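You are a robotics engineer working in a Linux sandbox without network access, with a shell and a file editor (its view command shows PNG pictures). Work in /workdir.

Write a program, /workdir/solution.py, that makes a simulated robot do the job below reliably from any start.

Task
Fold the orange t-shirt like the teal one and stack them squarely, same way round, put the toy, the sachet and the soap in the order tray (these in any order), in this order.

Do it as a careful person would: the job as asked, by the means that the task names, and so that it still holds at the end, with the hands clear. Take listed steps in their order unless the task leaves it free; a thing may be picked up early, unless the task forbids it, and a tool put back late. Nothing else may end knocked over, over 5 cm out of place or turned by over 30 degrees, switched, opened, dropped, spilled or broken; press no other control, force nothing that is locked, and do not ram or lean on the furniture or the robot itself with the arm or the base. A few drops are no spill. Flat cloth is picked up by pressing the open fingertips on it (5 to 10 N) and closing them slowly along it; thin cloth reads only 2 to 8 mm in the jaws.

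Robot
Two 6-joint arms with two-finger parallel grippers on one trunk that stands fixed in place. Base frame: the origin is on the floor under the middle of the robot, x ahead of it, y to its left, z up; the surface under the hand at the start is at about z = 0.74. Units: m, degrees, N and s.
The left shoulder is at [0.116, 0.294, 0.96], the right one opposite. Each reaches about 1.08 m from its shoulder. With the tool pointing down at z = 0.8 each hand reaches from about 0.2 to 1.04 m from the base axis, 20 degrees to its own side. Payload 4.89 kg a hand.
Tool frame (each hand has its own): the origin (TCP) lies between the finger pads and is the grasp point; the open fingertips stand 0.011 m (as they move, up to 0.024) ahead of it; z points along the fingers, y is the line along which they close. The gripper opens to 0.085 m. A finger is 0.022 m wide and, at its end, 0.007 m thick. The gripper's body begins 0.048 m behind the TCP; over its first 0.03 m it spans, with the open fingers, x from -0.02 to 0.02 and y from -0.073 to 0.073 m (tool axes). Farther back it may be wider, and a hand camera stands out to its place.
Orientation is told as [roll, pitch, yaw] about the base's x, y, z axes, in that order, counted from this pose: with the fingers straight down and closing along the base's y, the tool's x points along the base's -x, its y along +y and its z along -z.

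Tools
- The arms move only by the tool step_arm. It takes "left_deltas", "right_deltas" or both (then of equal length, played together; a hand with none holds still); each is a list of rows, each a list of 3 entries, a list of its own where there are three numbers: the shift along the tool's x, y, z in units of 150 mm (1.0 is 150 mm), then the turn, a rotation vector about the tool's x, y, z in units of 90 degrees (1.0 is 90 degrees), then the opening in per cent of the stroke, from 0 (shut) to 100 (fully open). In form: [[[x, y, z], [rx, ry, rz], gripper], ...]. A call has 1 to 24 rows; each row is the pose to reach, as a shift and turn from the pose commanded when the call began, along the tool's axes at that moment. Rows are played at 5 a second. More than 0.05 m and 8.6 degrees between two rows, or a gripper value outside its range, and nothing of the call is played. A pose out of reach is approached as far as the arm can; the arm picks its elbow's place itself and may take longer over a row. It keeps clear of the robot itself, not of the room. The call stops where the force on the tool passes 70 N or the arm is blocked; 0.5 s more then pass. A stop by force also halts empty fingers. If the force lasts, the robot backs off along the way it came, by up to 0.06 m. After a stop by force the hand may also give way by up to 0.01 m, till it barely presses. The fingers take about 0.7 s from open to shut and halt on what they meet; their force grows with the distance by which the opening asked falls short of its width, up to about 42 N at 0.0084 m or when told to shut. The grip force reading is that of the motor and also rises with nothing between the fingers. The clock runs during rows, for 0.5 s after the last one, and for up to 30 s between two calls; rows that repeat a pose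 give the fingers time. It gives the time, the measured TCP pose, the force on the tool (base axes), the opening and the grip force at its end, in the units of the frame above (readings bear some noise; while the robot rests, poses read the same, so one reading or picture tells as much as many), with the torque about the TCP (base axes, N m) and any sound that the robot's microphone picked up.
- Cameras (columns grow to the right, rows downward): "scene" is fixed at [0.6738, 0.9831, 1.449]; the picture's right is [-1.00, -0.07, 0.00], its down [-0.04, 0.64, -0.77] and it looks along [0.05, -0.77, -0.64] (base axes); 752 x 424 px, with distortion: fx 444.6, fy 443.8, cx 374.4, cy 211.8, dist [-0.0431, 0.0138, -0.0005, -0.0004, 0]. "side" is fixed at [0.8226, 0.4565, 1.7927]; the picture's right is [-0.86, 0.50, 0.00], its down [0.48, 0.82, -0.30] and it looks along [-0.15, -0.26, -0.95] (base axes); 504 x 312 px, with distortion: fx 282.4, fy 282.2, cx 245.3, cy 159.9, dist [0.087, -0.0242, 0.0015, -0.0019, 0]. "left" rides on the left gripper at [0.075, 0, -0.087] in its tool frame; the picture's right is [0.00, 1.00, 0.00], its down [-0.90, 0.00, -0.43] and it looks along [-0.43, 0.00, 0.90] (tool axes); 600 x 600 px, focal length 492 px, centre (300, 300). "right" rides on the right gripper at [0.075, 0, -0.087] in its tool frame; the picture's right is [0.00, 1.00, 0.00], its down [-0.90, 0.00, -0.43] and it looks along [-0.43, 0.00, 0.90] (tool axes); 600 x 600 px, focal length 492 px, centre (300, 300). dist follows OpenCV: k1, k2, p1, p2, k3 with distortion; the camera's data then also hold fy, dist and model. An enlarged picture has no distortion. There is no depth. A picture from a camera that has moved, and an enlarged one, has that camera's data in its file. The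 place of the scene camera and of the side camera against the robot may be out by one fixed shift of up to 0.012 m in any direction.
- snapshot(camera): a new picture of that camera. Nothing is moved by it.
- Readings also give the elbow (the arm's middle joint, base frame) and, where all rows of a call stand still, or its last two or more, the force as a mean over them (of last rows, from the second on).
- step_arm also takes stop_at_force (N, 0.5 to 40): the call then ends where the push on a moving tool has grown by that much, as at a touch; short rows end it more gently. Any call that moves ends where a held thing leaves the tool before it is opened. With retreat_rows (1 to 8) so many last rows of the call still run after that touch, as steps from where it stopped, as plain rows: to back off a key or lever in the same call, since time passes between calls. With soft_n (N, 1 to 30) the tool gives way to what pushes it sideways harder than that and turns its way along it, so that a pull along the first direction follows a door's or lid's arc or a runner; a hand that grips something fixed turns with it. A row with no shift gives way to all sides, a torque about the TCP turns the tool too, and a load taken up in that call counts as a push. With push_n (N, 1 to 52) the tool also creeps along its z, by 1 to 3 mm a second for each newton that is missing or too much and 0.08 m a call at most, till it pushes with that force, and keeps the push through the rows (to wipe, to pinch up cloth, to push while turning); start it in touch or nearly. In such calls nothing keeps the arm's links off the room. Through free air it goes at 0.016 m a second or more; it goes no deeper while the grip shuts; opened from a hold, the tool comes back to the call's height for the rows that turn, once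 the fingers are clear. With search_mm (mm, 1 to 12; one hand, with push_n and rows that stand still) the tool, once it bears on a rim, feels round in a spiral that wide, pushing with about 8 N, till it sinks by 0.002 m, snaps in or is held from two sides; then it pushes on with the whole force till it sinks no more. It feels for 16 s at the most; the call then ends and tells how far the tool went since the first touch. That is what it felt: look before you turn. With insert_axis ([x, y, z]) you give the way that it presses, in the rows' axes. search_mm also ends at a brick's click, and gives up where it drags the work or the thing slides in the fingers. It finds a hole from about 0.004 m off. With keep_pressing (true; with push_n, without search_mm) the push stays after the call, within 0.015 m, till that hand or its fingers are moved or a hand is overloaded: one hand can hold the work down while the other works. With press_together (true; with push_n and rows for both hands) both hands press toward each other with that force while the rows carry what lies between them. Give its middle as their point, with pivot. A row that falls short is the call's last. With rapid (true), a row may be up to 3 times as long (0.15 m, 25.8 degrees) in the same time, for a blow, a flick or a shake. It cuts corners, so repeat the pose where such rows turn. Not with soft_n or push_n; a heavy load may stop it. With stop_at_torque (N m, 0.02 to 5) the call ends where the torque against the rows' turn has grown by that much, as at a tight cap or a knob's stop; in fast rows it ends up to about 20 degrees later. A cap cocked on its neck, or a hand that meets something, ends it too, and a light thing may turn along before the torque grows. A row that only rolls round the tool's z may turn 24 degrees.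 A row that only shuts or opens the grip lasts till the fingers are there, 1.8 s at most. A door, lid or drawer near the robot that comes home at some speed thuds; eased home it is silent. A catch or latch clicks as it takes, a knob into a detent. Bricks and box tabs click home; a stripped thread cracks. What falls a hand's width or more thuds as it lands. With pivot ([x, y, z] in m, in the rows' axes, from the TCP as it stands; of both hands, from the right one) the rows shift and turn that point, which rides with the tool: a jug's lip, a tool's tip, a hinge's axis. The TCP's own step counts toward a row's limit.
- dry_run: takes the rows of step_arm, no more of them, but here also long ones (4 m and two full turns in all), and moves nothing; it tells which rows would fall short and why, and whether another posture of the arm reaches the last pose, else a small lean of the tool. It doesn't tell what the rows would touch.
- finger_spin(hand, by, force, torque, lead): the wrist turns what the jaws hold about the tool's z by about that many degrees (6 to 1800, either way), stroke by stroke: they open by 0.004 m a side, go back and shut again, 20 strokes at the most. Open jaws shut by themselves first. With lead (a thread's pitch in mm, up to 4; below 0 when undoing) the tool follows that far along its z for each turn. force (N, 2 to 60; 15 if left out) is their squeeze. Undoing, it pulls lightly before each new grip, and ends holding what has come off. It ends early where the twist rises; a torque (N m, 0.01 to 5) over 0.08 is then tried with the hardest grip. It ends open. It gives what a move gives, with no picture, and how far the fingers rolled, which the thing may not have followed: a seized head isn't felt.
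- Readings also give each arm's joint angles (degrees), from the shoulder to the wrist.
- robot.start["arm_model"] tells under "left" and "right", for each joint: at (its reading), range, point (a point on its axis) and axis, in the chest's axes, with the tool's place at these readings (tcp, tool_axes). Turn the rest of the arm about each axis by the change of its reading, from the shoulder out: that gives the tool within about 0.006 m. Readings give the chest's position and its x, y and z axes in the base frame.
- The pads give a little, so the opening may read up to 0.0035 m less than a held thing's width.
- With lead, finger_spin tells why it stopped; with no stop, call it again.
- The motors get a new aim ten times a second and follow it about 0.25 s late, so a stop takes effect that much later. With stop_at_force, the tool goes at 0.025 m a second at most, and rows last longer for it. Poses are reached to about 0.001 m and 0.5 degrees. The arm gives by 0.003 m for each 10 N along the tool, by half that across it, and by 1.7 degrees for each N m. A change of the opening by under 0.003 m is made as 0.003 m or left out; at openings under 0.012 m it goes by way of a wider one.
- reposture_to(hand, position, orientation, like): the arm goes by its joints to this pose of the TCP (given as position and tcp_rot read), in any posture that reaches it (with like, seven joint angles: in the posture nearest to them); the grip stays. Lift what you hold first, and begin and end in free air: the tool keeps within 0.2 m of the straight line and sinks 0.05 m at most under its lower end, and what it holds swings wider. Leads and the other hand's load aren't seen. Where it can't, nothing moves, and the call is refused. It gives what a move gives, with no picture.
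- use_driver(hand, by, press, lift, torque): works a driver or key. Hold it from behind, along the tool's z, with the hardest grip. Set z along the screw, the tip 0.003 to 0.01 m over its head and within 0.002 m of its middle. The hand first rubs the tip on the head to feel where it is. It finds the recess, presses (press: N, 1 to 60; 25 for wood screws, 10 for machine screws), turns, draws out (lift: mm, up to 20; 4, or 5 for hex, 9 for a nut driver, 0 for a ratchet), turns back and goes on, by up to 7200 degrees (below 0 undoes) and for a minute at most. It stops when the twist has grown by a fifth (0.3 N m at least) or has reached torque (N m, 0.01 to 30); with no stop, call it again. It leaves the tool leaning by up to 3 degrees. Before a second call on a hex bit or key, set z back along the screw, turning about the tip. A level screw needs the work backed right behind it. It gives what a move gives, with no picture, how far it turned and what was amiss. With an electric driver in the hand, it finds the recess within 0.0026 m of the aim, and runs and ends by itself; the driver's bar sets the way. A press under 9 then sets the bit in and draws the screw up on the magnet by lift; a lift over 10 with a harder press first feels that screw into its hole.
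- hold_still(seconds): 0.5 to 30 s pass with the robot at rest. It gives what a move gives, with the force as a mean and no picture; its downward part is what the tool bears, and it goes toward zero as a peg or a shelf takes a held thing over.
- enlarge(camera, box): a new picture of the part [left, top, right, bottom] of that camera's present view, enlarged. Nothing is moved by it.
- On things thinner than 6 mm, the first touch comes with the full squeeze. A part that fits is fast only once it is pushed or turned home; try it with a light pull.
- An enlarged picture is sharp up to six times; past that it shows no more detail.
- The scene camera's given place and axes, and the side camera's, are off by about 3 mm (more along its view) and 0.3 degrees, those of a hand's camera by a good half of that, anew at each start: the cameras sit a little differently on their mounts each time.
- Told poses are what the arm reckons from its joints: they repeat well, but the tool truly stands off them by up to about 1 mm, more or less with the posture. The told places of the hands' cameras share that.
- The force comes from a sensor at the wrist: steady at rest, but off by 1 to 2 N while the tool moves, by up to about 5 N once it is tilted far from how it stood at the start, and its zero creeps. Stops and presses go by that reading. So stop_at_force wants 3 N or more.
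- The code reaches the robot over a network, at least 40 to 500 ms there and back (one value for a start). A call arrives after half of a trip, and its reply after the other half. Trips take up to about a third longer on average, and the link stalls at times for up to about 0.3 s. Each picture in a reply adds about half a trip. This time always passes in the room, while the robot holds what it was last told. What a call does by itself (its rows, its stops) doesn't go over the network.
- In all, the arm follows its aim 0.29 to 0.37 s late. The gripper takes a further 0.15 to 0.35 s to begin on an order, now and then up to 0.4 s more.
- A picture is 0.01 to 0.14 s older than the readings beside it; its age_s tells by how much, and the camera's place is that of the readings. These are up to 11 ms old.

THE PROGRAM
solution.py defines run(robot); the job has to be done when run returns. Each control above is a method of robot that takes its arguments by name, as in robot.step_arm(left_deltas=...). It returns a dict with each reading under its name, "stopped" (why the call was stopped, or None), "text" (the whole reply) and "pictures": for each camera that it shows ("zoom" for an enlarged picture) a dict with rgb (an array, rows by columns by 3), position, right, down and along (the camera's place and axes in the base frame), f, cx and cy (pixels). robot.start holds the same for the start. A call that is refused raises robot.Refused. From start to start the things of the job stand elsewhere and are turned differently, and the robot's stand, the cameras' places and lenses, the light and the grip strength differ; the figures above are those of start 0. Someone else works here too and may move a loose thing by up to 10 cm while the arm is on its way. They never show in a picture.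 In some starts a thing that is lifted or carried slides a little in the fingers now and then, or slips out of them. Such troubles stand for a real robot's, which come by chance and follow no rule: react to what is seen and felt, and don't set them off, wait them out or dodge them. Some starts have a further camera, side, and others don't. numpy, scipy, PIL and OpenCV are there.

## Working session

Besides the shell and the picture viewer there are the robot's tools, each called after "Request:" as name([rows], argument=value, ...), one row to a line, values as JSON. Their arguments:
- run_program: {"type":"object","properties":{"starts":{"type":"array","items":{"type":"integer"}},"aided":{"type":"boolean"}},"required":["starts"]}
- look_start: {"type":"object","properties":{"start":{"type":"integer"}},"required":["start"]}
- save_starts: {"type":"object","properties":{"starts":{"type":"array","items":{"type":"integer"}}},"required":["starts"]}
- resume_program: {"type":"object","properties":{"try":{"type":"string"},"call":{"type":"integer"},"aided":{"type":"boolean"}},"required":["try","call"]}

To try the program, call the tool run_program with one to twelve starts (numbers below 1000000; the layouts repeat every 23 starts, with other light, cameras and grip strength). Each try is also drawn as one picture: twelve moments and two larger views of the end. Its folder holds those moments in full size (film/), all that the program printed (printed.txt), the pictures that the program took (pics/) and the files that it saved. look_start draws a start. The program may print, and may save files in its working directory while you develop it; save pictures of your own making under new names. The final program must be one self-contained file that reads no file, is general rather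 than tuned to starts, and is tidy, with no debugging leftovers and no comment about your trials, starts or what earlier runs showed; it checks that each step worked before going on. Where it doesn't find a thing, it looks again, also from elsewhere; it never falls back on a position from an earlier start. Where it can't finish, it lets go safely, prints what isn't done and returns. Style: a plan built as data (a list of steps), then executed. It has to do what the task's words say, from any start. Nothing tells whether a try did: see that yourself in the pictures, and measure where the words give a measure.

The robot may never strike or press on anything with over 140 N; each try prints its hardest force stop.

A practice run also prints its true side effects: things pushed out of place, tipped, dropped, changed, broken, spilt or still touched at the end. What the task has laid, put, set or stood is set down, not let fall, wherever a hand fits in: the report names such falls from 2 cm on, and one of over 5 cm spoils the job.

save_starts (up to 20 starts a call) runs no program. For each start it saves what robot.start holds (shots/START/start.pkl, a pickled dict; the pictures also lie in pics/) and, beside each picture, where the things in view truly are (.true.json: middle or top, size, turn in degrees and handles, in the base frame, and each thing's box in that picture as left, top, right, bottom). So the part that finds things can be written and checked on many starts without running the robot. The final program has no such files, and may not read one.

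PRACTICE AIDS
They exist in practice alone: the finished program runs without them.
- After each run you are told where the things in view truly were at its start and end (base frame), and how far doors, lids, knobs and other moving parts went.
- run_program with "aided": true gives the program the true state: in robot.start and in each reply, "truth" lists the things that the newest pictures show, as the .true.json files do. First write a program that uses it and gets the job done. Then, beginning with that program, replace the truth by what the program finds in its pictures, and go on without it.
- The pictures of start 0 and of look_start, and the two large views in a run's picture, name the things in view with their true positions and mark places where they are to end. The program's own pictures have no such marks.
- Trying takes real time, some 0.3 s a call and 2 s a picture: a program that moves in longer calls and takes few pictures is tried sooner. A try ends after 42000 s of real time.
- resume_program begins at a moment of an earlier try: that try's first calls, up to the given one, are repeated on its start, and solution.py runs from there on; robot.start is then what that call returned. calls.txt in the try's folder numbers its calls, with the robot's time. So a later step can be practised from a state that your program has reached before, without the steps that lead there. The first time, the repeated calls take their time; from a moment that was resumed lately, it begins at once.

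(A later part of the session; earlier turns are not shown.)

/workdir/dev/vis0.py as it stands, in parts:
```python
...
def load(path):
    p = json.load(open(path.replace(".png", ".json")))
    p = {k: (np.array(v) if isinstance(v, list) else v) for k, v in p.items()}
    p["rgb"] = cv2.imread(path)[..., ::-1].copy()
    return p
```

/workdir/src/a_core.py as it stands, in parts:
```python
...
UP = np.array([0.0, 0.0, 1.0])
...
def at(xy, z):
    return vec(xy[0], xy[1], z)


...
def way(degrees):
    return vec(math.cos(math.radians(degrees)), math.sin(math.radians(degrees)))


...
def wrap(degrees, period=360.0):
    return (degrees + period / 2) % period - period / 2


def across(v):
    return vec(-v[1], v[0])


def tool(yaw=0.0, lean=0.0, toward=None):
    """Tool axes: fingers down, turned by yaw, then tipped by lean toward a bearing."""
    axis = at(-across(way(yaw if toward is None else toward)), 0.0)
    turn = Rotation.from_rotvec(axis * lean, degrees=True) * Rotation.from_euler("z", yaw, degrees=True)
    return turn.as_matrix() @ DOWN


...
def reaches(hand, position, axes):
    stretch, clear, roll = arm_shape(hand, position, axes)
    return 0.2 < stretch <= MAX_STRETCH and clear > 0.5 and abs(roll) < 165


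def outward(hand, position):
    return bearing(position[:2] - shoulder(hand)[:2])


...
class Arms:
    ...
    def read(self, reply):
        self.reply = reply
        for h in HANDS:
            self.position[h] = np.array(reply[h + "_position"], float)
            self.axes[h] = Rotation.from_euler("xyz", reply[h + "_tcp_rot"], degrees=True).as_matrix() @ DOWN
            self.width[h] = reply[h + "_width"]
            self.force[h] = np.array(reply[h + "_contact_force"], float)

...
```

```bash
cd /workdir; cat src/a_core.py
```

```text
import math

import cv2
import numpy as np
from scipy import ndimage, optimize
from scipy.spatial.transform import Rotation

HANDS = ("left", "right")
SIDE = {"left": 1.0, "right": -1.0}
OTHER = {"left": "right", "right": "left"}
DOWN = np.diag([-1.0, 1.0, -1.0])
UP = np.array([0.0, 0.0, 1.0])
STROKE = 0.085
MAX_STRETCH = 0.803


class Trouble(Exception):
    """A step could not be done."""


# ---------------------------------------------------------------- geometry

def vec(*values):
    return np.array(values, float)


def at(xy, z):
    return vec(xy[0], xy[1], z)


def unit(v):
    return np.asarray(v, float) / max(np.linalg.norm(v), 1e-9)


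def way(degrees):
    return vec(math.cos(math.radians(degrees)), math.sin(math.radians(degrees)))


def bearing(v):
    return math.degrees(math.atan2(v[1], v[0]))


def wrap(degrees, period=360.0):
    return (degrees + period / 2) % period - period / 2


def across(v):
    return vec(-v[1], v[0])


def tool(yaw=0.0, lean=0.0, toward=None):
    """Tool axes: fingers down, turned by yaw, then tipped by lean toward a bearing."""
    axis = at(-across(way(yaw if toward is None else toward)), 0.0)
    turn = Rotation.from_rotvec(axis * lean, degrees=True) * Rotation.from_euler("z", yaw, degrees=True)
    return turn.as_matrix() @ DOWN


def tips_ahead(opening):
    """How far the fingertips stand ahead of the TCP at an opening given in per cent."""
    swing = 0.0376 - STROKE * (1 - opening / 100) / 2
    return math.sqrt(0.0571 ** 2 - swing ** 2) - 0.0325


def shoulder(hand):
    return vec(0.06, 0.42 * SIDE[hand], 0.96)


def arm_shape(hand, position, axes):
    """Shoulder-to-wrist distance, distance from the wrist's singularity, and last joint's angle."""
    wrist = position - 0.242 * axes[:, 2] - shoulder(hand)
    radius = max(math.hypot(wrist[0], wrist[1]), 0.135)
    plane = way(bearing(wrist) + SIDE[hand] * math.degrees(math.asin(0.134 / radius)))
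    link = np.cross(axes[:, 2], at(across(plane), 0.0))
    joint = wrist - 0.1 * unit(link)
    roll = math.degrees(math.atan2(link @ axes[:, 1], -link @ axes[:, 0]))
    return math.hypot(joint[:2] @ plane, joint[2]), np.linalg.norm(link), roll


def reaches(hand, position, axes):
    stretch, clear, roll = arm_shape(hand, position, axes)
    return 0.2 < stretch <= MAX_STRETCH and clear > 0.5 and abs(roll) < 165


def outward(hand, position):
    return bearing(position[:2] - shoulder(hand)[:2])


def carrying(hand, position, yaw=0.0):
    """Tool axes that lean away from the shoulder just enough to reach a position."""
    for lean in np.arange(0.0, 91.0, 2.5):
        axes = tool(yaw, lean, outward(hand, position))
        if reaches(hand, position, axes):
            return axes
    return tool(yaw, 45.0, outward(hand, position))


def gripping(hand, tips, yaw, most=40.0):
    """Tool axes that reach a fingertip position with both tips level, or None."""
    sense = 1.0 if abs(wrap(yaw - outward(hand, tips))) < 90 else -1.0
    for lean in np.arange(0.0, most + 1, 2.5):
        axes = tool(yaw, sense * lean)
        if all(reaches(hand, tips - 0.024 * axes[:, 2] + rise * UP, axes) for rise in (0.0, 0.06)):
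            return axes
    return None


def tcp_over(tips, axes, opening):
    """TCP position that puts the lowest edge of the fingertips at a given point's height."""
    return tips - tips_ahead(opening) * axes[:, 2] + 0.009 * abs(axes[2, 0]) * UP


def wrist_turn(hand, start, goal):
    """Rotation vector from one pose to another, the way round that the wrist allows."""
    turn = Rotation.from_matrix(start[1].T @ goal[1]).as_rotvec()
    roll = arm_shape(hand, goal[0], goal[1])[2] - arm_shape(hand, start[0], start[1])[2]
    if abs(turn[2]) > 0.5 and abs(roll - math.degrees(turn[2])) > 180:
        return turn - 2 * math.pi * unit(turn)
    return turn


def bulk(hand, position, axes, opening):
    """Balls (centres, radii) that cover a gripper, its camera and the wrist behind it."""
    half = STROKE * opening / 200
    balls = np.array([(0, s * y, z, r) for s in (1, -1) for y, z, r in
                      ((half + 0.004, 0.008, 0.014), (half + 0.02, -0.028, 0.02), (0.05, -0.063, 0.026))] +
                     [(0.075, y, -0.1, 0.03) for y in (0.02, -0.02)] +
                     [(0, 0, -back, 0.045) for back in (0.1, 0.15, 0.2, 0.25)])
    centres = position + balls[:, :3] @ axes.T
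    sideways = at(across(way(outward(hand, centres[-1]) + 9 * SIDE[hand])), 0.0)
    joint = centres[-1] - 0.1 * unit(np.cross(axes[:, 2], sideways))
    wrist = [joint + SIDE[hand] * shift * sideways for shift in (-0.02, 0.06, 0.13)]
    return np.vstack([centres, wrist]), np.append(balls[:, 3], [0.047] * 3)


def gap_between(left, right):
    """Free distance between the two hands at these poses."""
    (a, a_radius), (b, b_radius) = bulk("left", *left), bulk("right", *right)
    return np.min(np.linalg.norm(a[:, None] - b, axis=2) - a_radius[:, None] - b_radius)


# ---------------------------------------------------------------- arms

class Arms:
    """Moves the two hands through base-frame waypoints (position, axes, opening)."""

    def __init__(self, robot):
        self.robot = robot
        self.position, self.axes, self.width, self.force = {}, {}, {}, {}
        self.read(robot.start)
        self.opening = {h: 0.0 if self.width[h] < 0.02 else min(100.0, 100 * self.width[h] / STROKE) for h in HANDS}

    def read(self, reply):
        self.reply = reply
        for h in HANDS:
            self.position[h] = np.array(reply[h + "_position"], float)
            self.axes[h] = Rotation.from_euler("xyz", reply[h + "_tcp_rot"], degrees=True).as_matrix() @ DOWN
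            self.width[h] = reply[h + "_width"]
            self.force[h] = np.array(reply[h + "_contact_force"], float)

    def pose(self, hand):
        return self.position[hand], self.axes[hand], self.opening[hand]

    def row(self, hand, pose):
        own = self.axes[hand].T
        shift = own @ (pose[0] - self.position[hand]) / 0.15
        turn = Rotation.from_matrix(own @ pose[1]).as_rotvec(degrees=True) / 90
        return [shift.tolist(), turn.tolist(), float(np.clip(pose[2], 0, 100))]

    def rows_through(self, routes, step, swing):
        """Poses row by row. The hands pass their waypoints together; a fourth entry asks for so many rows."""
        now = {h: self.pose(h) for h in routes}
        poses = {h: [] for h in routes}
        for k in range(max(map(len, routes.values()))):
            count, goal, turn = 1, {}, {}
            for h, route in routes.items():
                point = (tuple(route[k]) if k < len(route) else ()) + (None,) * 4
                goal[h] = tuple(old if new is None else new for old, new in zip(now[h], point))
                turn[h] = wrist_turn(h, now[h], goal[h])
                count = max(count, point[3] or 1, math.ceil(np.linalg.norm(goal[h][0] - now[h][0]) / step),
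                            math.ceil(math.degrees(np.linalg.norm(turn[h])) / swing))
            for h in routes:
                for part in np.arange(1, count + 1) / count:
                    poses[h].append((now[h][0] + part * (goal[h][0] - now[h][0]),
                                     now[h][1] @ Rotation.from_rotvec(part * turn[h]).as_matrix(),
                                     now[h][2] + part * (goal[h][2] - now[h][2])))
            now = goal
        return poses

    def move(self, routes, step=0.046, swing=7.8, **options):
        """Plays the routes; returns why the robot stopped early, or None."""
        poses = self.rows_through(routes, step, swing)
        if step > 0.046 or swing > 7.8:
            options["rapid"] = True
        total = len(next(iter(poses.values())))
        size = math.ceil(total / math.ceil(total / 24))
        for first in range(0, total, size):
            part = {h: rows[first:first + size] for h, rows in poses.items()}
            deltas = {h + "_deltas": [self.row(h, pose) for pose in rows] for h, rows in part.items()}
            self.read(self.robot.step_arm(**deltas, **options))
            if self.reply["stopped"]:
                return self.reply["stopped"]
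            for h, rows in part.items():
                self.opening[h] = rows[-1][2]
            if any(np.linalg.norm(self.position[h] - rows[-1][0]) > 0.035 for h, rows in part.items()):
                return "the arm fell short"
        return None

    def hurry(self, routes):
        """Moves empty hands quickly through free air."""
        return self.move(routes, step=0.10, swing=22.0)

    def picture(self, camera):
        return self.robot.snapshot(camera=camera)["pictures"][camera]


# ---------------------------------------------------------------- pictures

def project(picture, points):
    """Pixel columns, rows and depths of base-frame points."""
    offset = np.asarray(points, np.float32) - picture["position"].astype(np.float32)
    depth = offset @ picture["along"].astype(np.float32)
    x, y = (offset @ picture[k].astype(np.float32) / np.maximum(depth, 1e-3) for k in ("right", "down"))
    if "dist" in picture:
        k1, k2, p1, p2, k3 = picture["dist"]
        r2 = np.minimum(x * x + y * y, 2.0)
        gain = 1 + r2 * (k1 + r2 * (k2 + r2 * k3))
        x, y = (x * gain + 2 * p1 * x * y + p2 * (r2 + 2 * x * x), y * gain + p1 * (r2 + 2 * y * y) + 2 * p2 * x * y)
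    return picture["cx"] + picture["f"] * x, picture["cy"] + picture.get("fy", picture["f"]) * y, depth


class Grid:
    """A level raster over the table: rows run along x, columns along y."""

    def __init__(self, low, high, cell):
        self.low, self.cell = vec(*low), cell
        self.shape = tuple(int((b - a) / cell) for a, b in zip(low, high))
        self.xy = (self.low + cell * np.stack(np.indices(self.shape), -1)).astype(np.float32)

    def index(self, points):
        return (np.asarray(points) - self.low) / self.cell

    def place(self, indices):
        return self.low + self.cell * np.asarray(indices, float)

    def view(self, picture, z, image=None):
        """The picture (or an image of its size) as it falls on the plane at height z, and where it covers."""
        image = picture["rgb"] if image is None else image
        u, v, depth = project(picture, np.dstack([self.xy, np.full(self.shape, z, np.float32)]))
        seen = (depth > 0.02) & (u > 1) & (v > 1) & (u < image.shape[1] - 1) & (v < image.shape[0] - 1)
        u, v = (np.where(seen, c - 0.5, -9).astype(np.float32) for c in (u, v))
        return cv2.remap(image, u, v, cv2.INTER_LINEAR), seen


# Hue range in degrees, least saturation and least brightness (0 to 1).
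COLOURS = {
    "orange": (13, 35, 0.42, 0.08),
    "teal": (160, 200, 0.33, 0.12),
    "toy": (-16, 10, 0.50, 0.12),
    "soap": (115, 160, 0.35, 0.12),
    "sachet": (245, 295, 0.25, 0.12),
    "tray": (39, 64, 0.50, 0.12),
}


def coloured(rgb, name):
    low, high, saturation, brightness = COLOURS[name]
    hsv = cv2.cvtColor(cv2.GaussianBlur(rgb.astype(np.float32) / 255, (0, 0), 0.8), cv2.COLOR_RGB2HSV)
    return ((hsv[..., 0] - low) % 360 <= high - low) & (hsv[..., 1] > saturation) & (hsv[..., 2] > brightness)


def disc(radius):
    size = 2 * max(1, int(round(radius))) + 1
    return cv2.getStructuringElement(cv2.MORPH_ELLIPSE, (size, size))


def morph(mask, operation, radius):
    return cv2.morphologyEx(mask.astype(np.uint8), operation, disc(radius)) > 0


def largest(mask):
    labels, count = ndimage.label(mask)
    if count == 0:
        return mask
    return labels == 1 + np.argmax(np.bincount(labels.ravel())[1:])


def outline(grid, mask):
    contours, _ = cv2.findContours(mask.astype(np.uint8), cv2.RETR_EXTERNAL, cv2.CHAIN_APPROX_NONE)
    return grid.place(max(contours, key=len)[:, 0, ::-1])
```

```bash
cd /workdir; cat src/b_cloth.py src/c_hands.py
```

```text
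# ---------------------------------------------------------------- cloth in pictures

class Tip:
    """A pointed corner of the cloth's outline."""

    def __init__(self, point, out, angle, quality, index):
        self.point, self.out, self.angle, self.quality, self.index = point, out, angle, quality, index


class Cloth:
    """The shirt as one picture shows it, drawn on a level raster."""

    STEP = 0.002

    def __init__(self, picture, grid, z):
        self.grid = grid
        self.rgb, self.seen = grid.view(picture, z)
        share, _ = grid.view(picture, z, coloured(picture["rgb"], "orange").astype(np.float32))
        self.plain = largest(morph(share > 0.5, cv2.MORPH_OPEN, 0.002 / grid.cell))
        self.mask = ndimage.binary_fill_holes(morph(self.plain, cv2.MORPH_CLOSE, 0.002 / grid.cell))
        self.area = self.mask.sum() * grid.cell ** 2
        self.rim = self.even_rim() if self.area > 2e-4 else None

    def even_rim(self):
        """The outline, counter-clockwise and evenly spaced."""
        rim = ndimage.gaussian_filter1d(outline(self.grid, self.mask), 1.5, axis=0, mode="wrap")
        if cv2.contourArea(rim.astype(np.float32), oriented=True) < 0:
            rim = rim[::-1]
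        rim = np.vstack([rim, rim[:1]])
        run = np.concatenate([[0], np.cumsum(np.linalg.norm(np.diff(rim, axis=0), axis=1))])
        return np.stack([np.interp(np.arange(0, run[-1], self.STEP), run, c) for c in rim.T], 1)

    def creases(self):
        """How steeply the shading changes, per centimetre, inside the cloth."""
        inside = morph(self.plain, cv2.MORPH_ERODE, 0.003 / self.grid.cell).astype(np.float32)
        sigma = 0.003 / self.grid.cell
        shade = np.log(self.rgb[..., 0].astype(np.float32) + 8)
        shade = cv2.GaussianBlur(shade * inside, (0, 0), sigma) / (cv2.GaussianBlur(inside, (0, 0), sigma) + 1e-6)
        return np.hypot(*np.gradient(shade)) * 0.01 / self.grid.cell, inside > 0

    def tips(self, arm=10):
        """Corners of the outline; crisp corners of smooth cloth get the best quality."""
        rim, count = self.rim, len(self.rim)
        ahead, behind = np.roll(rim, -arm, 0) - rim, np.roll(rim, arm, 0) - rim
        angle = np.degrees(np.arctan2(ahead[:, 0] * behind[:, 1] - ahead[:, 1] * behind[:, 0],
                                      np.sum(ahead * behind, 1))) % 360
        steep, inside = self.creases()
        found = []
        for i in np.flatnonzero((angle == ndimage.minimum_filter1d(angle, 2 * arm + 1, mode="wrap")) & (angle < 135)):
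            sides = [rim[(i + s * np.arange(2, arm + 1)) % count] for s in (1, -1)]
            ways = [unit(side[-1] - side[0]) for side in sides]
            opening = math.degrees(math.acos(np.clip(ways[0] @ ways[1], -1, 1)))
            out = -unit(unit(ahead[i]) + unit(behind[i]))
            close = rim[(i + np.arange(-3, 4)) % count]
            point = close[np.argmax(close @ out)]
            near = inside & (np.linalg.norm(self.grid.xy - (point - 0.01 * out), axis=2) < 0.022)
            rough = np.sqrt(np.mean(steep[near] ** 2)) if near.any() else 1.0
            quality = np.clip((135 - opening) / 40, 0, 1) * np.clip(1.25 - 4 * rough, 0.15, 1)
            found.append(Tip(point, out, opening, quality, i))
        return found

    def print_area(self):
        """Area of the picture on the shirt's front that shows."""
        holes = morph(self.mask & ~self.plain, cv2.MORPH_OPEN, 0.002 / self.grid.cell)
        return holes.sum() * self.grid.cell ** 2

    def overhang(self, a, b):
        """How far the cloth reaches past the line through two points, on its lesser side."""
        beyond = (self.rim - a) @ across(unit(b - a))
        return max(0.0, min(beyond.max(), -beyond.min()))

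    def follow(self, tip, sense, length):
        """The outline from a tip on, in one sense, for a length."""
        return self.rim[(tip.index + sense * np.arange(int(length / self.STEP) + 1)) % len(self.rim)]

    def between(self, a, b):
        """Sense and length of the shorter way along the outline from one tip to another."""
        steps = (b.index - a.index + len(self.rim) // 2) % len(self.rim) - len(self.rim) // 2
        return (1 if steps > 0 else -1), abs(steps) * self.STEP

    def profile(self, tip, sense, length):
        """Run along, and depth inside, the chord of a stretch of the outline."""
        path = self.follow(tip, sense, length) - tip.point
        along = unit(path[-1])
        return path @ along, path @ across(along) * sense

    def is_flank(self, cuff, hem):
        """Whether the outline runs from a cuff's upper corner along cuff and side seam to the hem's corner."""
        span = np.linalg.norm(hem.point - cuff.point)
        sense, length = self.between(cuff, hem)
        if not 0.30 < span < 0.41 or length > 1.4 * span or self.overhang(cuff.point, hem.point) > 0.03:
            return False
        run, depth = self.profile(cuff, sense, length)
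        sleeve, armpit, body = (run > 0.03) & (run < 0.075), (run > 0.06) & (run < 0.17), run > span - 0.08
        notch = depth[armpit].max()
        return (max(depth[sleeve].min() + 0.02, depth[body].max() + 0.012, 0.035) < notch < 0.12
                and depth[run > 0.17].min() > -0.012)

    def is_shoulders(self, cuff, collar):
        """Whether the outline runs from a cuff's upper corner over shoulder and neck to the far collar point."""
        span = np.linalg.norm(collar.point - cuff.point)
        sense, length = self.between(cuff, collar)
        if not 0.26 < span < 0.37 or not 0.30 < length < 0.43:
            return False
        run, depth = self.profile(cuff, sense, 0.18)
        if run[-1] < 0.165 or depth.max() > 0.007:
            return False
        _, bulge = self.profile(cuff, sense, length)
        _, armpit = self.profile(cuff, -sense, 0.24)
        return bulge.min() < -0.02 and armpit[10:85].max() > 0.018

    def neck(self, toward):
        """The middle between the collar points at the end that faces a direction, or None."""
        hull = cv2.convexHull(self.rim.astype(np.float32), returnPoints=False)[:, 0]
        hull = np.sort(hull)
        for i, j in zip(hull, np.roll(hull, -1)):
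            chord = self.rim[j] - self.rim[i]
            notch = (self.rim[np.arange(i, i + (j - i) % len(self.rim)) % len(self.rim)] - self.rim[i]) @ across(unit(chord))
            if 0.07 < np.linalg.norm(chord) < 0.145 and -across(unit(chord)) @ toward > 0.9 and 0.006 < notch.max() < 0.04:
                return (self.rim[i] + self.rim[j]) / 2
        return None

    def side(self, origin, along, out, start, end):
        """The straight line that best follows one side: a point of it, its direction, and how far the side strays."""
        run, reach = (self.rim - origin) @ along, (self.rim - origin) @ out
        marks = np.arange(start, end, 0.005)
        found = np.array([(t, reach[np.abs(run - t) < 0.004].max()) for t in marks if np.any(np.abs(run - t) < 0.004)])
        if len(found) < max(3, len(marks) // 2):
            raise Trouble("a side of the shirt is not where it should be")
        line = optimize.least_squares(lambda p: p[0] + p[1] * found[:, 0] - found[:, 1],
                                      [np.median(found[:, 1]), 0.0], loss="soft_l1", f_scale=0.002)
        return origin + line.x[0] * out, unit(along + line.x[1] * out), np.abs(line.fun).max()

    def farthest(self, direction, where=None):
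        rim = self.rim if where is None else self.rim[where]
        return rim[np.argmax(rim @ direction)]


# ---------------------------------------------------------------- two hands on the cloth

TABLE = 0.74
HOVER = 0.07


class Pinch:
    """Where and how one hand takes the cloth: at a corner, so far in, with the jaws so far open."""

    def __init__(self, point, out, inset, opening):
        self.point, self.out, self.inset, self.opening = point, out, inset, opening
        self.yaw, self.axes = None, None

    def spot(self):
        return self.point - self.inset * self.out

    def pose(self, rise=0.0):
        tcp = tcp_over(at(self.spot(), TABLE + 0.0015), self.axes, self.opening)
        return tcp + rise * UP, self.axes, self.opening


def pinch_options(hand, pinch, turn):
    """(cost, yaw, axes) of the ways to take a corner that is then turned by so many degrees."""
    tips = at(pinch.spot(), TABLE)
    ahead = outward(hand, tips)
    options = []
    for skew in (0, 15, -15, 30, -30, 45, -45):
        for flip in (0, 180):
            yaw = ahead + wrap(bearing(pinch.out) + flip + skew - ahead)
            sense = 1.0 if abs(yaw - ahead) < 90 else -1.0
            for lean in np.arange(0.0, 41.0, 5.0):
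                axes = tool(yaw, sense * lean)
                if all(reaches(hand, tips - 0.024 * axes[:, 2] + rise * UP, axes) for rise in (0.0, HOVER)):
                    twist = max(abs(yaw - ahead), abs(yaw + turn - ahead))
                    options.append(((skew / 30) ** 2 + (lean / 20) ** 2 + (twist / 150) ** 4, yaw, axes))
    return sorted(options, key=lambda option: option[0])[:24]


def plan_pinches(pinches, turns=None):
    """Gives both pinches tool axes that the arms reach without meeting; returns the cost, or None."""
    options = {h: pinch_options(h, pinches[h], turns[h] if turns else 0.0) for h in HANDS}
    for left, right in sorted(((a, b) for a in options["left"] for b in options["right"]),
                              key=lambda pair: pair[0][0] + pair[1][0]):
        for h, option in zip(HANDS, (left, right)):
            _, pinches[h].yaw, pinches[h].axes = option
        if gap_between(pinches["left"].pose(), pinches["right"].pose()) > 0.025:
            return left[0] + right[0]
    return None


def holding(places, yaws):
    """Waypoints for both hands at these TCP places, leaning as far as reach and clearance ask."""
    yaws = {h: outward(h, places[h]) + np.clip(yaws[h] - outward(h, places[h]), -145, 145) for h in HANDS}
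    near = min(HANDS, key=lambda h: np.linalg.norm(places[h] - shoulder(h)) - np.linalg.norm(places[h] - shoulder(OTHER[h]))
               + 10 * places[h][0])
    axes = {h: carrying(h, places[h], yaws[h]) for h in HANDS}
    for lean in np.arange(5.0, 46.0, 5.0):
        if gap_between(*((places[h], axes[h], 0.0) for h in HANDS)) > 0.025:
            break
        leaning = tool(yaws[near], lean, outward(near, places[near]))
        if reaches(near, places[near], leaning):
            axes[near] = leaning
    return {h: (places[h], axes[h]) for h in HANDS}


def routes_of(*stations):
    return {h: [station[h] for station in stations] for h in HANDS}
```

```bash
cd /workdir; cat dev/e3.py dev/devkit.py dev/build.sh
```

```text
WORK = Grid((0.15, -0.8), (1.3, 0.3), 0.001)
FIRST = [(0.010, 32), (0.014, 36), (0.007, 28)][START % 3]
LATER = [(0.018, 48), (0.014, 38)][(START // 3) % 2]
HALF, CUFF, HEM, SEAM = 0.1075, 0.26, 0.175, 0.35

class Job:
    def __init__(self, robot):
        self.R = Logged(robot); self.arms = Arms(self.R); self.edge = EDGES[START % 23]
        self.near = max(self.edge + 0.04, 0.42); self.last = []

    def look(self):
        A = self.arms
        p = vec(self.near + 0.07, -0.2, 1.33)
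        up = {h: [(A.position[h] + 0.08 * UP,)] if A.position[h][2] < 0.9 else [] for h in HANDS}
        A.hurry({'right': up['right'] + [(p, carrying('right', p), 100)], 'left': up['left'] + [(vec(self.near + 0.05, 0.25, 1.05), tool(), 100)]})
        c = Cloth(A.picture('right'), WORK, TABLE + 0.003); self.R.say()
        log('area', c.area, 'print', c.print_area() * 1e4)
        return c

    def take(self, pinches):
        A = self.arms
        A.hurry({h: [pinches[h].pose(HOVER + 0.06), pinches[h].pose(HOVER)] for h in HANDS})
        for h, p in pinches.items():
            c = Cloth(A.picture(h), Grid(p.point - 0.06, p.point + 0.06, 0.0005), TABLE + 0.003)
            tips = [t for t in (c.tips() if c.rim is not None else []) if np.linalg.norm(t.point - p.point) < 0.018 and t.out @ p.out > 0.6]
            if tips:
                t = min(tips, key=lambda t: np.linalg.norm(t.point - p.point)); log('refine', h, t.point - p.point, t.angle); p.point = t.point
            else:
                log('refine', h, 'none')
        A.move({h: [pinches[h].pose(0.035), pinches[h].pose(0.008), pinches[h].pose(), (None, None, 0.0)] for h in HANDS})
        return all(A.width[h] > 0.001 for h in HANDS)

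    def held(self):
        return all(self.arms.width[h] > 0.001 for h in HANDS)

    def release(self, outs):
        A = self.arms
        A.move({h: [(None, None, 45)] for h in HANDS})
        self.last = [A.position[h][:2].copy() for h in HANDS]

    def dump(self):
        A = self.arms
        hs = [h for h in HANDS if A.width[h] > 0.001]
        log('dump', hs)
        if len(hs) != 1:
            A.move({h: [(at(A.position[h], max(0.78, min(A.position[h][2], 0.79))), A.axes[h]), (None, None, 60)] for h in HANDS}); return
        h = hs[0]; o = OTHER[h]
        a = vec(self.near + 0.08, -0.18, 1.15); b = vec(self.near + 0.38, -0.18, 0.78)
        park = vec(self.near + 0.05, 0.3 if o == 'left' else -0.65, 1.1)
        A.move({o: [(A.position[o] + 0.05 * UP, None, 100), (park, tool())], h: [(A.position[h] + 0.05 * UP,), (a, carrying(h, a)), (b, carrying(h, b)), (None, None, 60)]}, swing=15)
        self.last = []

    def choose(self, c, size):
        tips = [t for t in c.tips() if t.point[0] > self.edge + 0.005]
        log('tips', [(np.round(t.point, 3).tolist(), round(t.angle), round(float(t.quality), 2)) for t in tips])
        pairs = []
        for a in tips:
            for b in tips:
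                d = np.linalg.norm(a.point - b.point)
                if a is b or d < 0.14 or abs(wrap(bearing(a.point - b.point) - 90)) > 115: continue
                cuff = 'left' if c.is_flank(a, b) else 'right' if c.is_flank(b, a) else None
                again = sum(any(np.linalg.norm(t.point - q) < 0.06 for q in self.last) for t in (a, b))
                score = sum(min(t.quality, 0.45) / 0.45 for t in (a, b)) + 5 * min(d, 0.3) - 40 * c.area * c.overhang(a.point, b.point) - (0, 0.1, 1.0)[again]
                score += (min(a.quality, b.quality) > 0.3) * bool(cuff) * 1.0 - 0.15 * abs(wrap(bearing(a.point - b.point) - 90)) / 90 - 0.5 * (a.point[0] + b.point[0]) / 2
                pairs.append((score, a, b, cuff))
        for score, a, b, cuff in sorted(pairs, key=lambda p: -p[0]):
            pinches = {'left': Pinch(a.point, a.out, *size), 'right': Pinch(b.point, b.out, *size)}
            spin = wrap(90 - bearing(a.point - b.point))
            turns = {h: wrap(90 * SIDE[h] - bearing(pinches[h].out)) for h in HANDS}
            if plan_pinches(pinches, turns) is not None:
                log('pair', a.point, b.point, 'score', score, 'cuff', cuff, 'yaws', [round(p.yaw) for p in pinches.values()])
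                return pinches, turns, cuff
        return None, None, None

    def spread(self, pinches, turns, cuff):
        A = self.arms
        d = np.linalg.norm(pinches['left'].spot() - pinches['right'].spot())
        depth = 0.5 if cuff else 0.42
        yaws = {h: pinches[h].yaw + turns[h] for h in HANDS}
        def bar(x, z, d):
            return holding({h: vec(x, (-0.14 if cuff else -0.2) + SIDE[h] * d / 2, z) for h in HANDS}, yaws)
        x1 = min(self.near + depth + 0.02, 1.0); x0 = max(x1 - depth - 0.04, self.edge)
        z0 = TABLE + depth
        if A.move(routes_of({h: (A.position[h] + 0.08 * UP,) for h in HANDS}, bar(x0, z0, max(d - 0.01, 0.2))), swing=14) or not self.held():
            return self.dump()
        if not cuff:
            why = A.move(routes_of(bar(x0, z0, 0.6)), stop_at_force=3.5)
            d = np.linalg.norm(A.position['left'] - A.position['right']) - 0.015
            log('taut', d)
            if not self.held(): return self.dump()
        A.picture('scene'); self.R.say()
        if A.move(routes_of(bar(x0 + 0.01, z0, d), bar((x0 + x1) / 2, TABLE + depth / 2 + 0.02, d), bar(x1, TABLE + 0.035, d))) or not self.held():
            return self.dump()
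        self.release(None)

    def drape(self, pinches, cuff):
        A = self.arms; hem = OTHER[cuff]
        U, H = pinches[cuff].spot(), pinches[hem].spot()
        dU, dH = CUFF - HALF - 0.8 * pinches[cuff].inset, HEM - HALF - 0.7 * pinches[hem].inset
        span = np.linalg.norm(U - H); seam = math.sqrt(span ** 2 - (dU - dH) ** 2)
        tilt = math.degrees(math.atan2(dU - dH, seam))
        a = way(SIDE[cuff] * (90 - tilt)); n = way(-SIDE[cuff] * tilt)
        spin = wrap(90 * SIDE[cuff] - bearing(U - H))
        nearH = vec(self.near + 0.01, -0.13 - SIDE[cuff] * 0.17 - (0.04 if cuff == 'right' else 0))
        fold = nearH + (dH + 2 * HALF) * n
        yaws = {h: pinches[h].yaw + spin for h in HANDS}
        def station(s, z, phi):
            p = at(fold + s * n, TABLE + z)
            q = p + at(seam * a + (dU - dH) * math.cos(math.radians(phi)) * n, (dU - dH) * math.sin(math.radians(phi)))
            return holding({hem: p, cuff: q}, yaws)
        if A.move(routes_of({h: (A.position[h] + 0.08 * UP,) for h in HANDS}, station(-0.33, 0.45, 110)), swing=14) or not self.held():
            return self.dump()
        A.picture('scene'); self.R.say()
        if A.move(routes_of(station(-0.15, 0.29, 90), station(dH - 0.05, 0.125, 75))) or not self.held():
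            return self.dump()
        A.picture('scene'); self.R.say()
        A.move(routes_of(station(-0.01, 0.06, 125), station(-dH, 0.035, 178)), step=0.03)
        self.release(None)
        log('drape fold', fold, 'a', a)
        return fold, a, n

def dry_tests(R, A):
    rng = np.random.default_rng(START)
    for k in range(25):
        c = vec(rng.uniform(0.55, 0.8), rng.uniform(-0.25, 0.2)); b = rng.uniform(-20, 200); d = rng.uniform(0.13, 0.24)
        P = {h: (at(c + SIDE[h] * d / 2 * way(b), 0.95), tool(rng.uniform(-90, 90)), 40.0) for h in HANDS}
        if not all(reaches(h, *P[h][:2]) for h in HANDS): continue
        r = R.dry_run(left_deltas=[A.row('left', P['left'])], right_deltas=[A.row('right', P['right'])])
        log('DRY', round(gap_between(P['left'], P['right']), 3), round(b), round(d, 3), r['text'][:260].replace('\n', ' '))

def run(robot):
    J = Job(robot); A = J.arms
    try:
        if START in (0, 4, 8): dry_tests(J.R, A)
        s = J.R.thing(); c = np.array(s['centre'][:2])
        A.hurry({'right': [(at(c - vec(0.02, 0), 1.05), tool(), 100)], 'left': [(vec(0.55, 0.42, 1.05),)]})
        c = Cloth(A.picture('right'), WORK, TABLE + 0.003)
        for k in range(3):
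            pinches, turns, cuff = J.choose(c, LATER if k else FIRST)
            if not pinches: break
            front = c.print_area() > 5e-4
            if cuff and front and k == 2:
                plan_pinches(pinches)
            if not J.take(pinches):
                J.dump()
            elif cuff and front and k == 2:
                J.drape(pinches, cuff)
            else:
                J.spread(pinches, turns, cuff)
            c = J.look()
            print(k, cuff, front, 'area', round(c.area, 3), 'open', J.R.thing()['lies_open'])
    except Exception:
        log(traceback.format_exc()); print('EXC')


# development helpers: logging wrapper round the robot
import time, os, re, pickle, traceback
START = int(re.search(r'start(\d+)', os.getcwd()).group(1)) if 'start' in os.getcwd() else -1
EDGES = {0: .42, 1: .57, 2: .22, 3: .52, 4: .37, 5: .27, 6: .47, 7: .37, 8: .37, 9: .42, 10: .47, 11: .42}
def log(*a):
    with open('log.txt', 'a') as f:
        print(*[np.round(x, 3) if isinstance(x, (np.ndarray, float, np.floating)) else x for x in a], file=f)
class Logged:
    def __init__(self, robot):
        self._r = robot; self.start = robot.start; self.Refused = robot.Refused; self.n = 0; self.t0 = time.time(); self.truth = robot.start.get('truth'); self.t = 0
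    def __getattr__(self, name):
        f = getattr(self._r, name)
        def call(**k):
            t0 = time.time(); r = f(**k); self.n += 1
            self.t = r.get('t', self.t)
            if r.get('truth'): self.truth = r['truth']
            if name == 'step_arm':
                rows = len(k.get('left_deltas') or k.get('right_deltas'))
                s = ' | '.join(f"{h[0]} {np.round(r[h+'_position'],3).tolist()} {[round(x) for x in r[h+'_tcp_rot']]} F{r[h+'_contact_force']} w{r[h+'_width']} g{r[h+'_grasp_force']}" for h in ('left', 'right') if h + '_deltas' in k)
                extra = [l for l in r['text'].split('\n') if l.strip() and not re.match(r'(t:|left_|right_|chest|left joints|right joints)', l)]
                log(f"[{self.n}] {rows}r t={r['t']} real={time.time()-t0:.0f} {s} {'STOP ' + r['stopped'][:90] if r['stopped'] else ''} {extra if extra and not r['stopped'] else ''}".replace(', ', ','))
            elif name in ('snapshot', 'enlarge'):
                log(f"[{self.n}] {name} {k.get('camera')} t={r.get('t')} real={time.time()-t0:.0f}")
            elif name != 'dry_run':
                log(f"[{self.n}] {name} real={time.time()-t0:.0f} {r['text'][:300]}")
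            return r
        return call
    def thing(self, name='orange t-shirt'):
        for t in self.truth or []:
            if t['name'] == name: return t
    def say(self):
        t = self.thing()
        if t: log('   TRUTH', t['own_corners'], 'neck', t['neck'], 'open', t['lies_open'], 'top', t['top_z'])
#!/bin/bash
# build.sh experiment.py : core + devkit + experiment
cd /workdir; cat src/[a-y]_*.py dev/devkit.py "$1" > solution.py; python3 -m py_compile solution.py && date
```

View /workdir/start0/pics/000_scene.png

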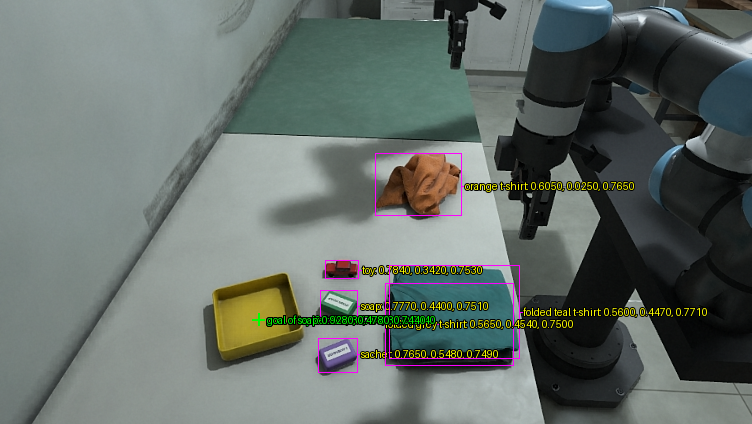

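```bash
cd /workdir; cat dev/mock.py dev/m3.py dev/vt.py dev/looks.py dev/big.py dev/tile.py; ls shots/0 shots/0/pics; cat shots/0/pics/*scene.true.json | head -c 3500
```

```text
"""kinematic stand-in for the robot; pictures come from a callback"""
import sys,os,pickle,json,glob,numpy as np
from scipy.spatial.transform import Rotation as Ro
sys.path.insert(0,'/workdir/dev'); from vis0 import load
DOWN=np.diag([-1.,1,-1])
class Mock:
    class Refused(Exception): pass
    def __init__(s,start,pic,ns):
        s.start=pickle.load(open(f'/workdir/shots/{start}/start.pkl','rb')); s.pic=pic; s.ns=ns
        th={}
        for f in glob.glob(f'/workdir/shots/{start}/pics/*.true.json'):
            for t in json.load(open(f))['things']: th[t['name']]=t
        s.start['truth']=list(th.values()); s.t=0
        s.p={h:np.array(s.start[h+'_position']) for h in('left','right')}
        s.a={h:Ro.from_euler('xyz',s.start[h+'_tcp_rot'],degrees=True).as_matrix()@DOWN for h in s.p}
        s.o={h:100 for h in s.p}
    def reply(s,**k):
        r=dict(stopped=None,text='',t=round(s.t,1),pictures={},truth=s.start['truth']); r.update(k)
        for h in s.p:
            r[h+'_position']=s.p[h].round(4).tolist(); r[h+'_tcp_rot']=Ro.from_matrix(s.a[h]@DOWN).as_euler('xyz',degrees=True).tolist()
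            r[h+'_width']=max(0.004,round(s.o[h]*0.00085,4)); r[h+'_contact_force']=[0,0,0]; r[h+'_grasp_force']=0
        return r
    def dry_run(s,**k): return s.reply()
    def hold_still(s,seconds): s.t+=seconds; return s.reply()
    def step_arm(s,left_deltas=None,right_deltas=None,rapid=False,stop_at_force=None,**k):
        D={h:d for h,d in(('left',left_deltas),('right',right_deltas)) if d}
        n=len(list(D.values())[0]); assert 1<=n<=24 and all(len(d)==n for d in D.values())
        p0={h:s.p[h].copy() for h in D}; a0={h:s.a[h].copy() for h in D}; warn=[]; stopped=None
        for i in range(n):
            for h,d in D.items():
                p=p0[h]+a0[h]@np.array(d[i][0])*0.15; a=a0[h]@Ro.from_rotvec(np.array(d[i][1])*90,degrees=True).as_matrix()
                m=3 if rapid else 1
                assert np.linalg.norm(p-s.p[h])<=0.05*m and np.degrees(Ro.from_matrix(s.a[h].T@a).magnitude())<=8.6*m,('row too long',h,i)
                s.p[h],s.a[h],s.o[h]=p,a,d[i][2]
                st,cl,ro=s.ns['arm_shape'](h,p,a)
                if st>0.815 or st<0.2 or abs(ro)>172 or cl<0.3: warn.append(f'REACH {h} row {i} {st:.3f} {cl:.2f} {ro:.0f}')
            g=s.ns['gap_between'](*[(s.p[h],s.a[h],s.o[h]) for h in('left','right')])
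            if g<0.01: warn.append(f'GAP row {i} {g:.3f}')
            if stop_at_force and len(D)==2 and np.linalg.norm(s.p['left']-s.p['right'])>0.46: stopped='force'; break
        s.t+=0.2*n+0.8
        return s.reply(text='\n'.join(warn[:3]),stopped=stopped)
    def snapshot(s,camera):
        s.t+=0.3
        return s.reply(pictures={camera:s.pic(s,camera)})
def setup(start):
    d=f'/tmp/mock/000_start{start}'; os.makedirs(d,exist_ok=True); os.chdir(d)
    if os.path.exists('log.txt'): os.remove('log.txt')
    ns={}; exec(compile(open('/workdir/solution.py').read(),'solution.py','exec'),ns); return ns
import sys; sys.path.insert(0,'/workdir/dev')
from mock import *
for st in map(int,sys.argv[1:]):
    ns=setup(st)
    def pic(m,cam):
        if m.p['right'][2]>1.3:
            p=load('/workdir/runs/004_start1/pics/013_right.png'); p['position'][0]+=max(ns['EDGES'][st]+.04,.42)-0.7
            p['rgb'][380:400,250:280]=255
            return p
        return load(f'/workdir/runs/004_start{st}/pics/002_right.png')
    ns['run'](Mock(st,pic,ns))
    L=[l for l in open('log.txt') if not l.startswith(('DRY','   TR'))]
    print(''.join(l[:260].rstrip()+'\n' for l in L) if len(sys.argv)==2 else ''.join(l for l in L if 'REACH' in l or 'GAP' in l or 'pair' in l or 'Error' in l))
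import sys,glob,json,re,pickle; sys.path.insert(0,'/workdir/dev')
import numpy as np, cv2
from vis0 import load
from tile import tile
exec(''.join(open(f).read() for f in sorted(glob.glob('/workdir/src/[a-y]_*.py'))))
def show(c, size=0.6, centre=None, px=450):
    g=c.grid; centre = (c.rim.min(0)+c.rim.max(0))/2 if centre is None else centre
    s=px/size
    to=lambda p:(int(round(px/2-(p[1]-centre[1])*s)),int(round(px/2-(p[0]-centre[0])*s)))
    rr,cc=np.indices((px,px)).astype(np.float32)
    X=centre[0]+(px/2-rr)/s; Y=centre[1]+(px/2-cc)/s
    im=cv2.remap(c.rgb,((Y-g.low[1])/g.cell).astype(np.float32),((X-g.low[0])/g.cell).astype(np.float32),cv2.INTER_LINEAR)[...,::-1].copy()
    return im,to
def text(im,t,q,col=(255,0,0),s=0.4): cv2.putText(im,t,q,0,s,col,1,cv2.LINE_AA)
# looks.py RUN starts... : top views of a run with the pinches chosen
exec(open('/workdir/dev/vt.py').read())
run=sys.argv[1]; cols=int(sys.argv[2]); px=int(sys.argv[3]); ims=[]
G=Grid((0.2,-0.8),(1.3,0.3),0.0015)
for s in sys.argv[4:]:
    d=f'/workdir/runs/{run}_start{s}'; L=open(d+'/log.txt').read().split('\n')
    for f in sorted(glob.glob(d+'/pics/*_right.png'))[1:]:
        p=load(f)
        if p['position'][2]<1.25: continue
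        c=Cloth(p,G,0.743)
        if c.rim is None: continue
        im,to=show(c,0.66,px=px); text(im,f'{s}:{f[-13:-10]} {c.area:.3f}',(4,14),(0,0,255),0.5)
        for t in c.tips():
            cv2.line(im,to(t.point),to(t.point+0.015*t.out),(255,0,0),1); text(im,f'{t.quality:.1f}'[1:],to(t.point+0.025*t.out+vec(-.005,0.01)))
        ims.append(im)
tile(ims,'/workdir/dev/t.png',cols,px)
# big.py cols px size run:start:n[:cam] ...
exec(open('/workdir/dev/vt.py').read())
cols=int(sys.argv[1]); px=int(sys.argv[2]); size=float(sys.argv[3]); ims=[]
G=Grid((0.2,-0.8),(1.3,0.6),0.001)
for a in sys.argv[4:]:
    r,s,n=a.split(':')[:3]
    f=glob.glob(f'/workdir/runs/{r}_start{s}/pics/{int(n):03d}_*.png')[0]
    c=Cloth(load(f),G,0.743); im,to=show(c,size,px=px); text(im,a,(4,14),(0,0,255),0.5)
    for x in np.arange(0.2,1.3,0.1):
        for y in np.arange(-0.8,0.6,0.1):
            q=to((x,y)); cv2.drawMarker(im,q,(255,0,0),cv2.MARKER_CROSS,5,1)
        text(im,f'{x:.1f}',(2,to((x,0))[1]))
    for y in np.arange(-0.8,0.6,0.1): text(im,f'{y:.1f}',(to((0,y))[0]-10,px-4))
    ims.append(im)
tile(ims,'/workdir/dev/t.png',cols,px)
import sys,cv2,numpy as np
def tile(paths,out,cols=3,w=600,h=None):
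    ims=[]
    for p in paths:
        im=cv2.imread(p) if isinstance(p,str) else p
        s=w/im.shape[1]
        im=cv2.resize(im,None,fx=s,fy=s,interpolation=cv2.INTER_AREA if s<1 else cv2.INTER_CUBIC)
        if isinstance(p,str): cv2.putText(im,'/'.join(p.split('/')[-3::2]),(5,18),0,0.55,(0,0,255),2)
        ims.append(im)
    H=max(i.shape[0] for i in ims)
    ims=[np.pad(i,((0,H-i.shape[0]),(0,max(0,w-i.shape[1])),(0,0)))[:,:w] for i in ims]
    while len(ims)%cols: ims.append(np.zeros_like(ims[0]))
    cv2.imwrite(out,np.vstack([np.hstack(ims[i:i+cols]) for i in range(0,len(ims),cols)]))
if __name__=='__main__':
    tile(sys.argv[3:],'/workdir/dev/t.png',int(sys.argv[1]),int(sys.argv[2]))
shots/0:
pics
start.pkl

shots/0/pics:
000_left.json
000_left.png
000_left.true.json
000_right.json
000_right.png
000_right.true.json
000_scene.json
000_scene.png
000_scene.true.json
000_side.json
000_side.png
000_side.true.json
{"time_s": 0.0, "things": [{"name": "orange t-shirt", "centre": [0.605, 0.025, 0.765], "corners": [[0.502, -0.037, 0.752], [0.597, -0.086, 0.756], [0.728, 0.11, 0.744], [0.606, 0.152, 0.756]], "top_z": 0.824, "own_corners": [[0.521, 0.04, 0.742], [0.597, -0.007, 0.754], [0.602, 0.127, 0.741], [0.576, -0.044, 0.741]], "lies_open": 0.19, "neck": [0.686, 0.099, 0.743], "box": [375, 153, 461, 215]}, {"name": "toy", "centre": [0.784, 0.342, 0.753], "size": [0.068, 0.031, 0.026], "yaw": 2.0, "tilt": 0, "foot_top_z": [0.74, 0.766], "box": [325, 260, 358, 278]}, {"name": "order tray", "top": [0.928, 0.478, 0.744], "size": [0.144, 0.144], "yaw": -66.0}, {"name": "sachet", "centre": [0.765, 0.548, 0.749], "size": [0.06, 0.042, 0.018], "yaw": 30.0, "tilt": 0, "foot_top_z": [0.74, 0.758], "box": [318, 338, 357, 372]}, {"name": "soap", "centre": [0.777, 0.44, 0.751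], "size": [0.062, 0.038, 0.022], "yaw": -22.0, "tilt": 0, "foot_top_z": [0.74, 0.762], "box": [320, 290, 357, 321]}, {"name": "folded teal t-shirt", "centre": [0.56, 0.447, 0.771], "size": [0.215, 0.244, 0.021], "yaw": -87.0, "tilt": 0, "foot_top_z": [0.761, 0.781], "box": [389, 265, 519, 358]}, {"name": "folded grey t-shirt", "centre": [0.565, 0.454, 0.75], "size": [0.215, 0.244, 0.021], "yaw": -90.0, "tilt": 0, "foot_top_z": [0.74, 0.761], "box": [385, 283, 513, 365]}]}
```

```bash
cd /workdir; python3 dev/looks.py 005 9 220 0 1 2 3 4 5 6 7 8 9 10 11; python3 -c "
import cv2; print(cv2.imread('/workdir/dev/t.png').shape)"
```

```text
(880, 1980, 3)
```

View /workdir/dev/t.png

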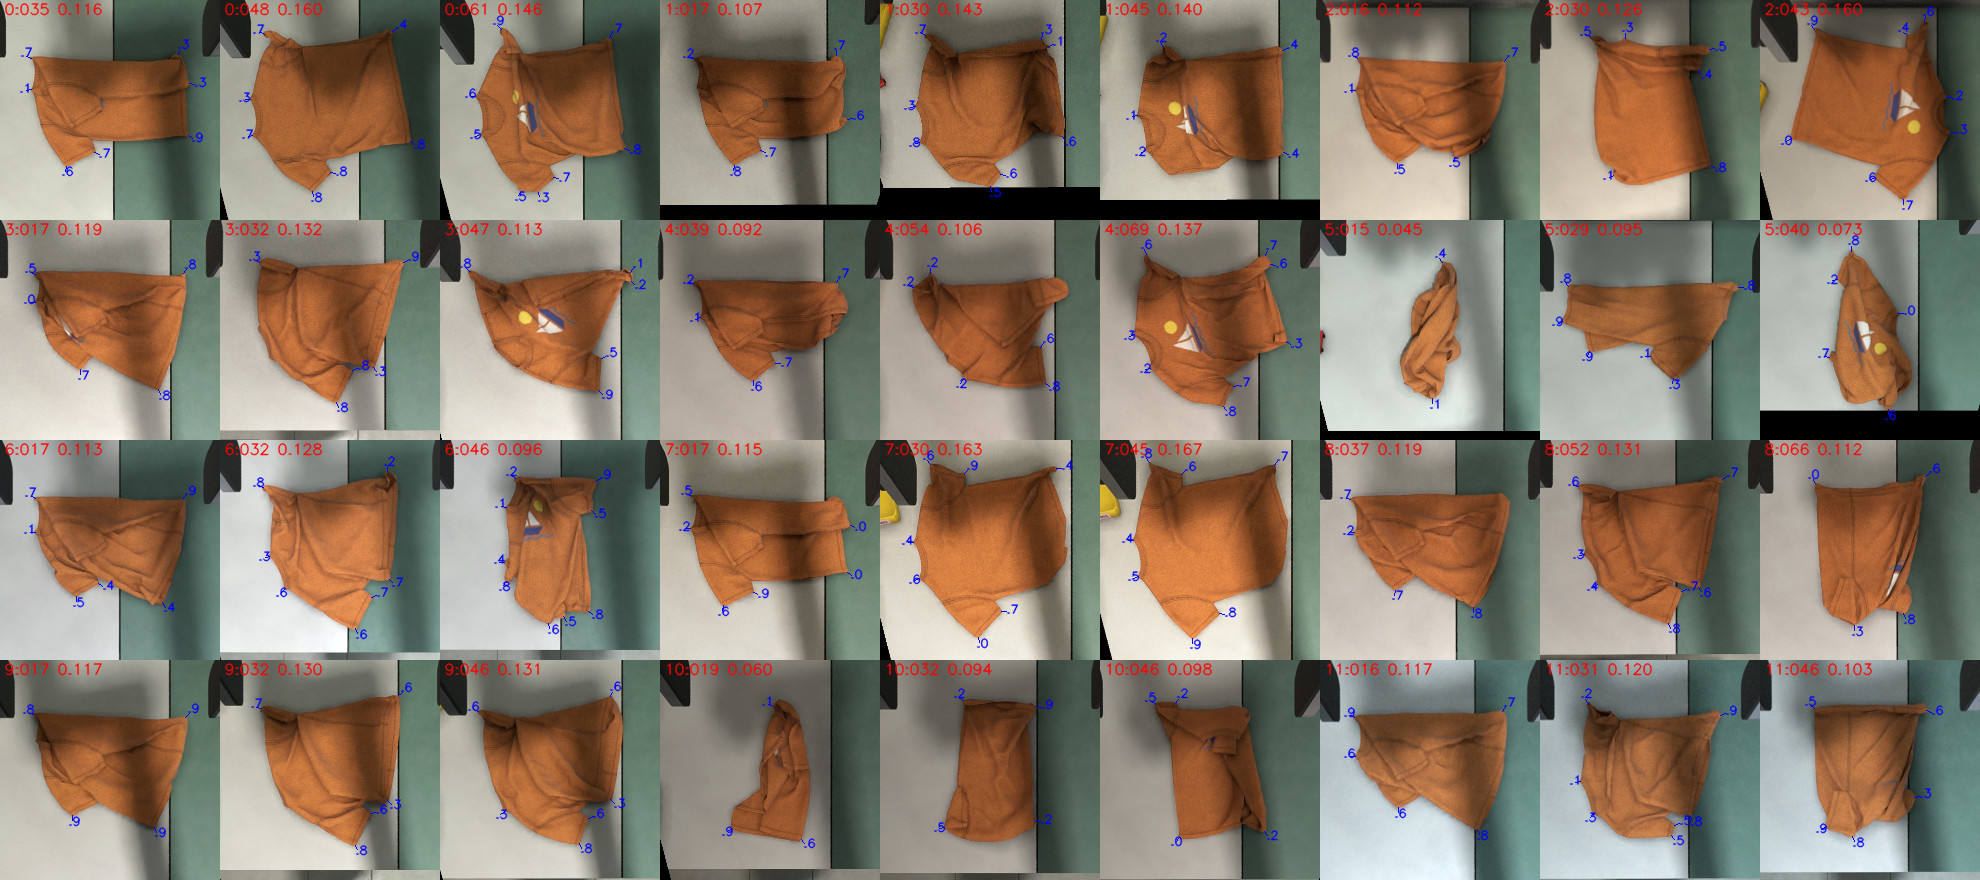

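```bash
cd /workdir; cat > dev/t4.py <<'E'
exec(open('/workdir/dev/vt.py').read())
def need(hand,xy,z,yaw,rise=0.045):
    for lean in np.arange(0,60,1.0):
        a=tool(yaw,lean)
        if all(reaches(hand,at(xy,z)-0.02*a[:,2]+r*UP,a) for r in (0,rise)): return lean
for s in range(12):
    th={}
    for f in glob.glob(f'/workdir/shots/{s}/pics/*.true.json'):
        for t in json.load(open(f))['things']: th[t['name']]=t
    tr=th['order tray']; c=np.array(tr['top'][:2]); o=outward('left',c); u=o+wrap(tr['yaw']-o,90)
    p=np.array(th['folded teal t-shirt']['centre'][:2])
    out=f"{s} pile {p} tray {c} u{u:.0f} out{o:.0f} near {need('left',c-0.034*way(u),0.75,u)} far {[need('left',c+0.035*way(u)+k*0.032*across(way(u)),0.75,u) for k in (1,-1)]} |"
    for n in ('toy','sachet','soap'):
        t=th[n]; q=np.array(t['centre'][:2]); out+=f" {n} {np.round(q-p,3)} {wrap(t['yaw'],180):.0f} L{need('left',q,0.745,wrap(t['yaw'],180))}"
    print(out)
st=pickle.load(open('/workdir/shots/0/start.pkl','rb'))
print([(j['at'],j['range']) for j in st['arm_model']['left']['joints']] if 'joints' in st['arm_model']['left'] else st['arm_model']['left'])
E
python3 dev/t4.py
```

```text
0 pile [0.56  0.447] tray [0.928 0.478] u24 out4 near 0.0 far [np.float64(0.0), np.float64(2.0)] | toy [ 0.224 -0.105] 2 L0.0 sachet [0.205 0.101] 30 L0.0 soap [ 0.217 -0.007] -22 L0.0
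1 pile [0.719 0.271] tray [1.086 0.224] u-17 out-11 near 25.0 far [None, None] | toy [ 0.197 -0.087] 28 L0.0 sachet [0.247 0.115] -8 L0.0 soap [0.202 0.03 ] 6 L0.0Traceback (most recent call last):
  File "/workdir/dev/t4.py", line 10, in <module>
    tr=th['order tray']; c=np.array(tr['top'][:2]); o=outward('left',c); u=o+wrap(tr['yaw']-o,90)
                                    ~~^^^^^^^
KeyError: 'top'
```

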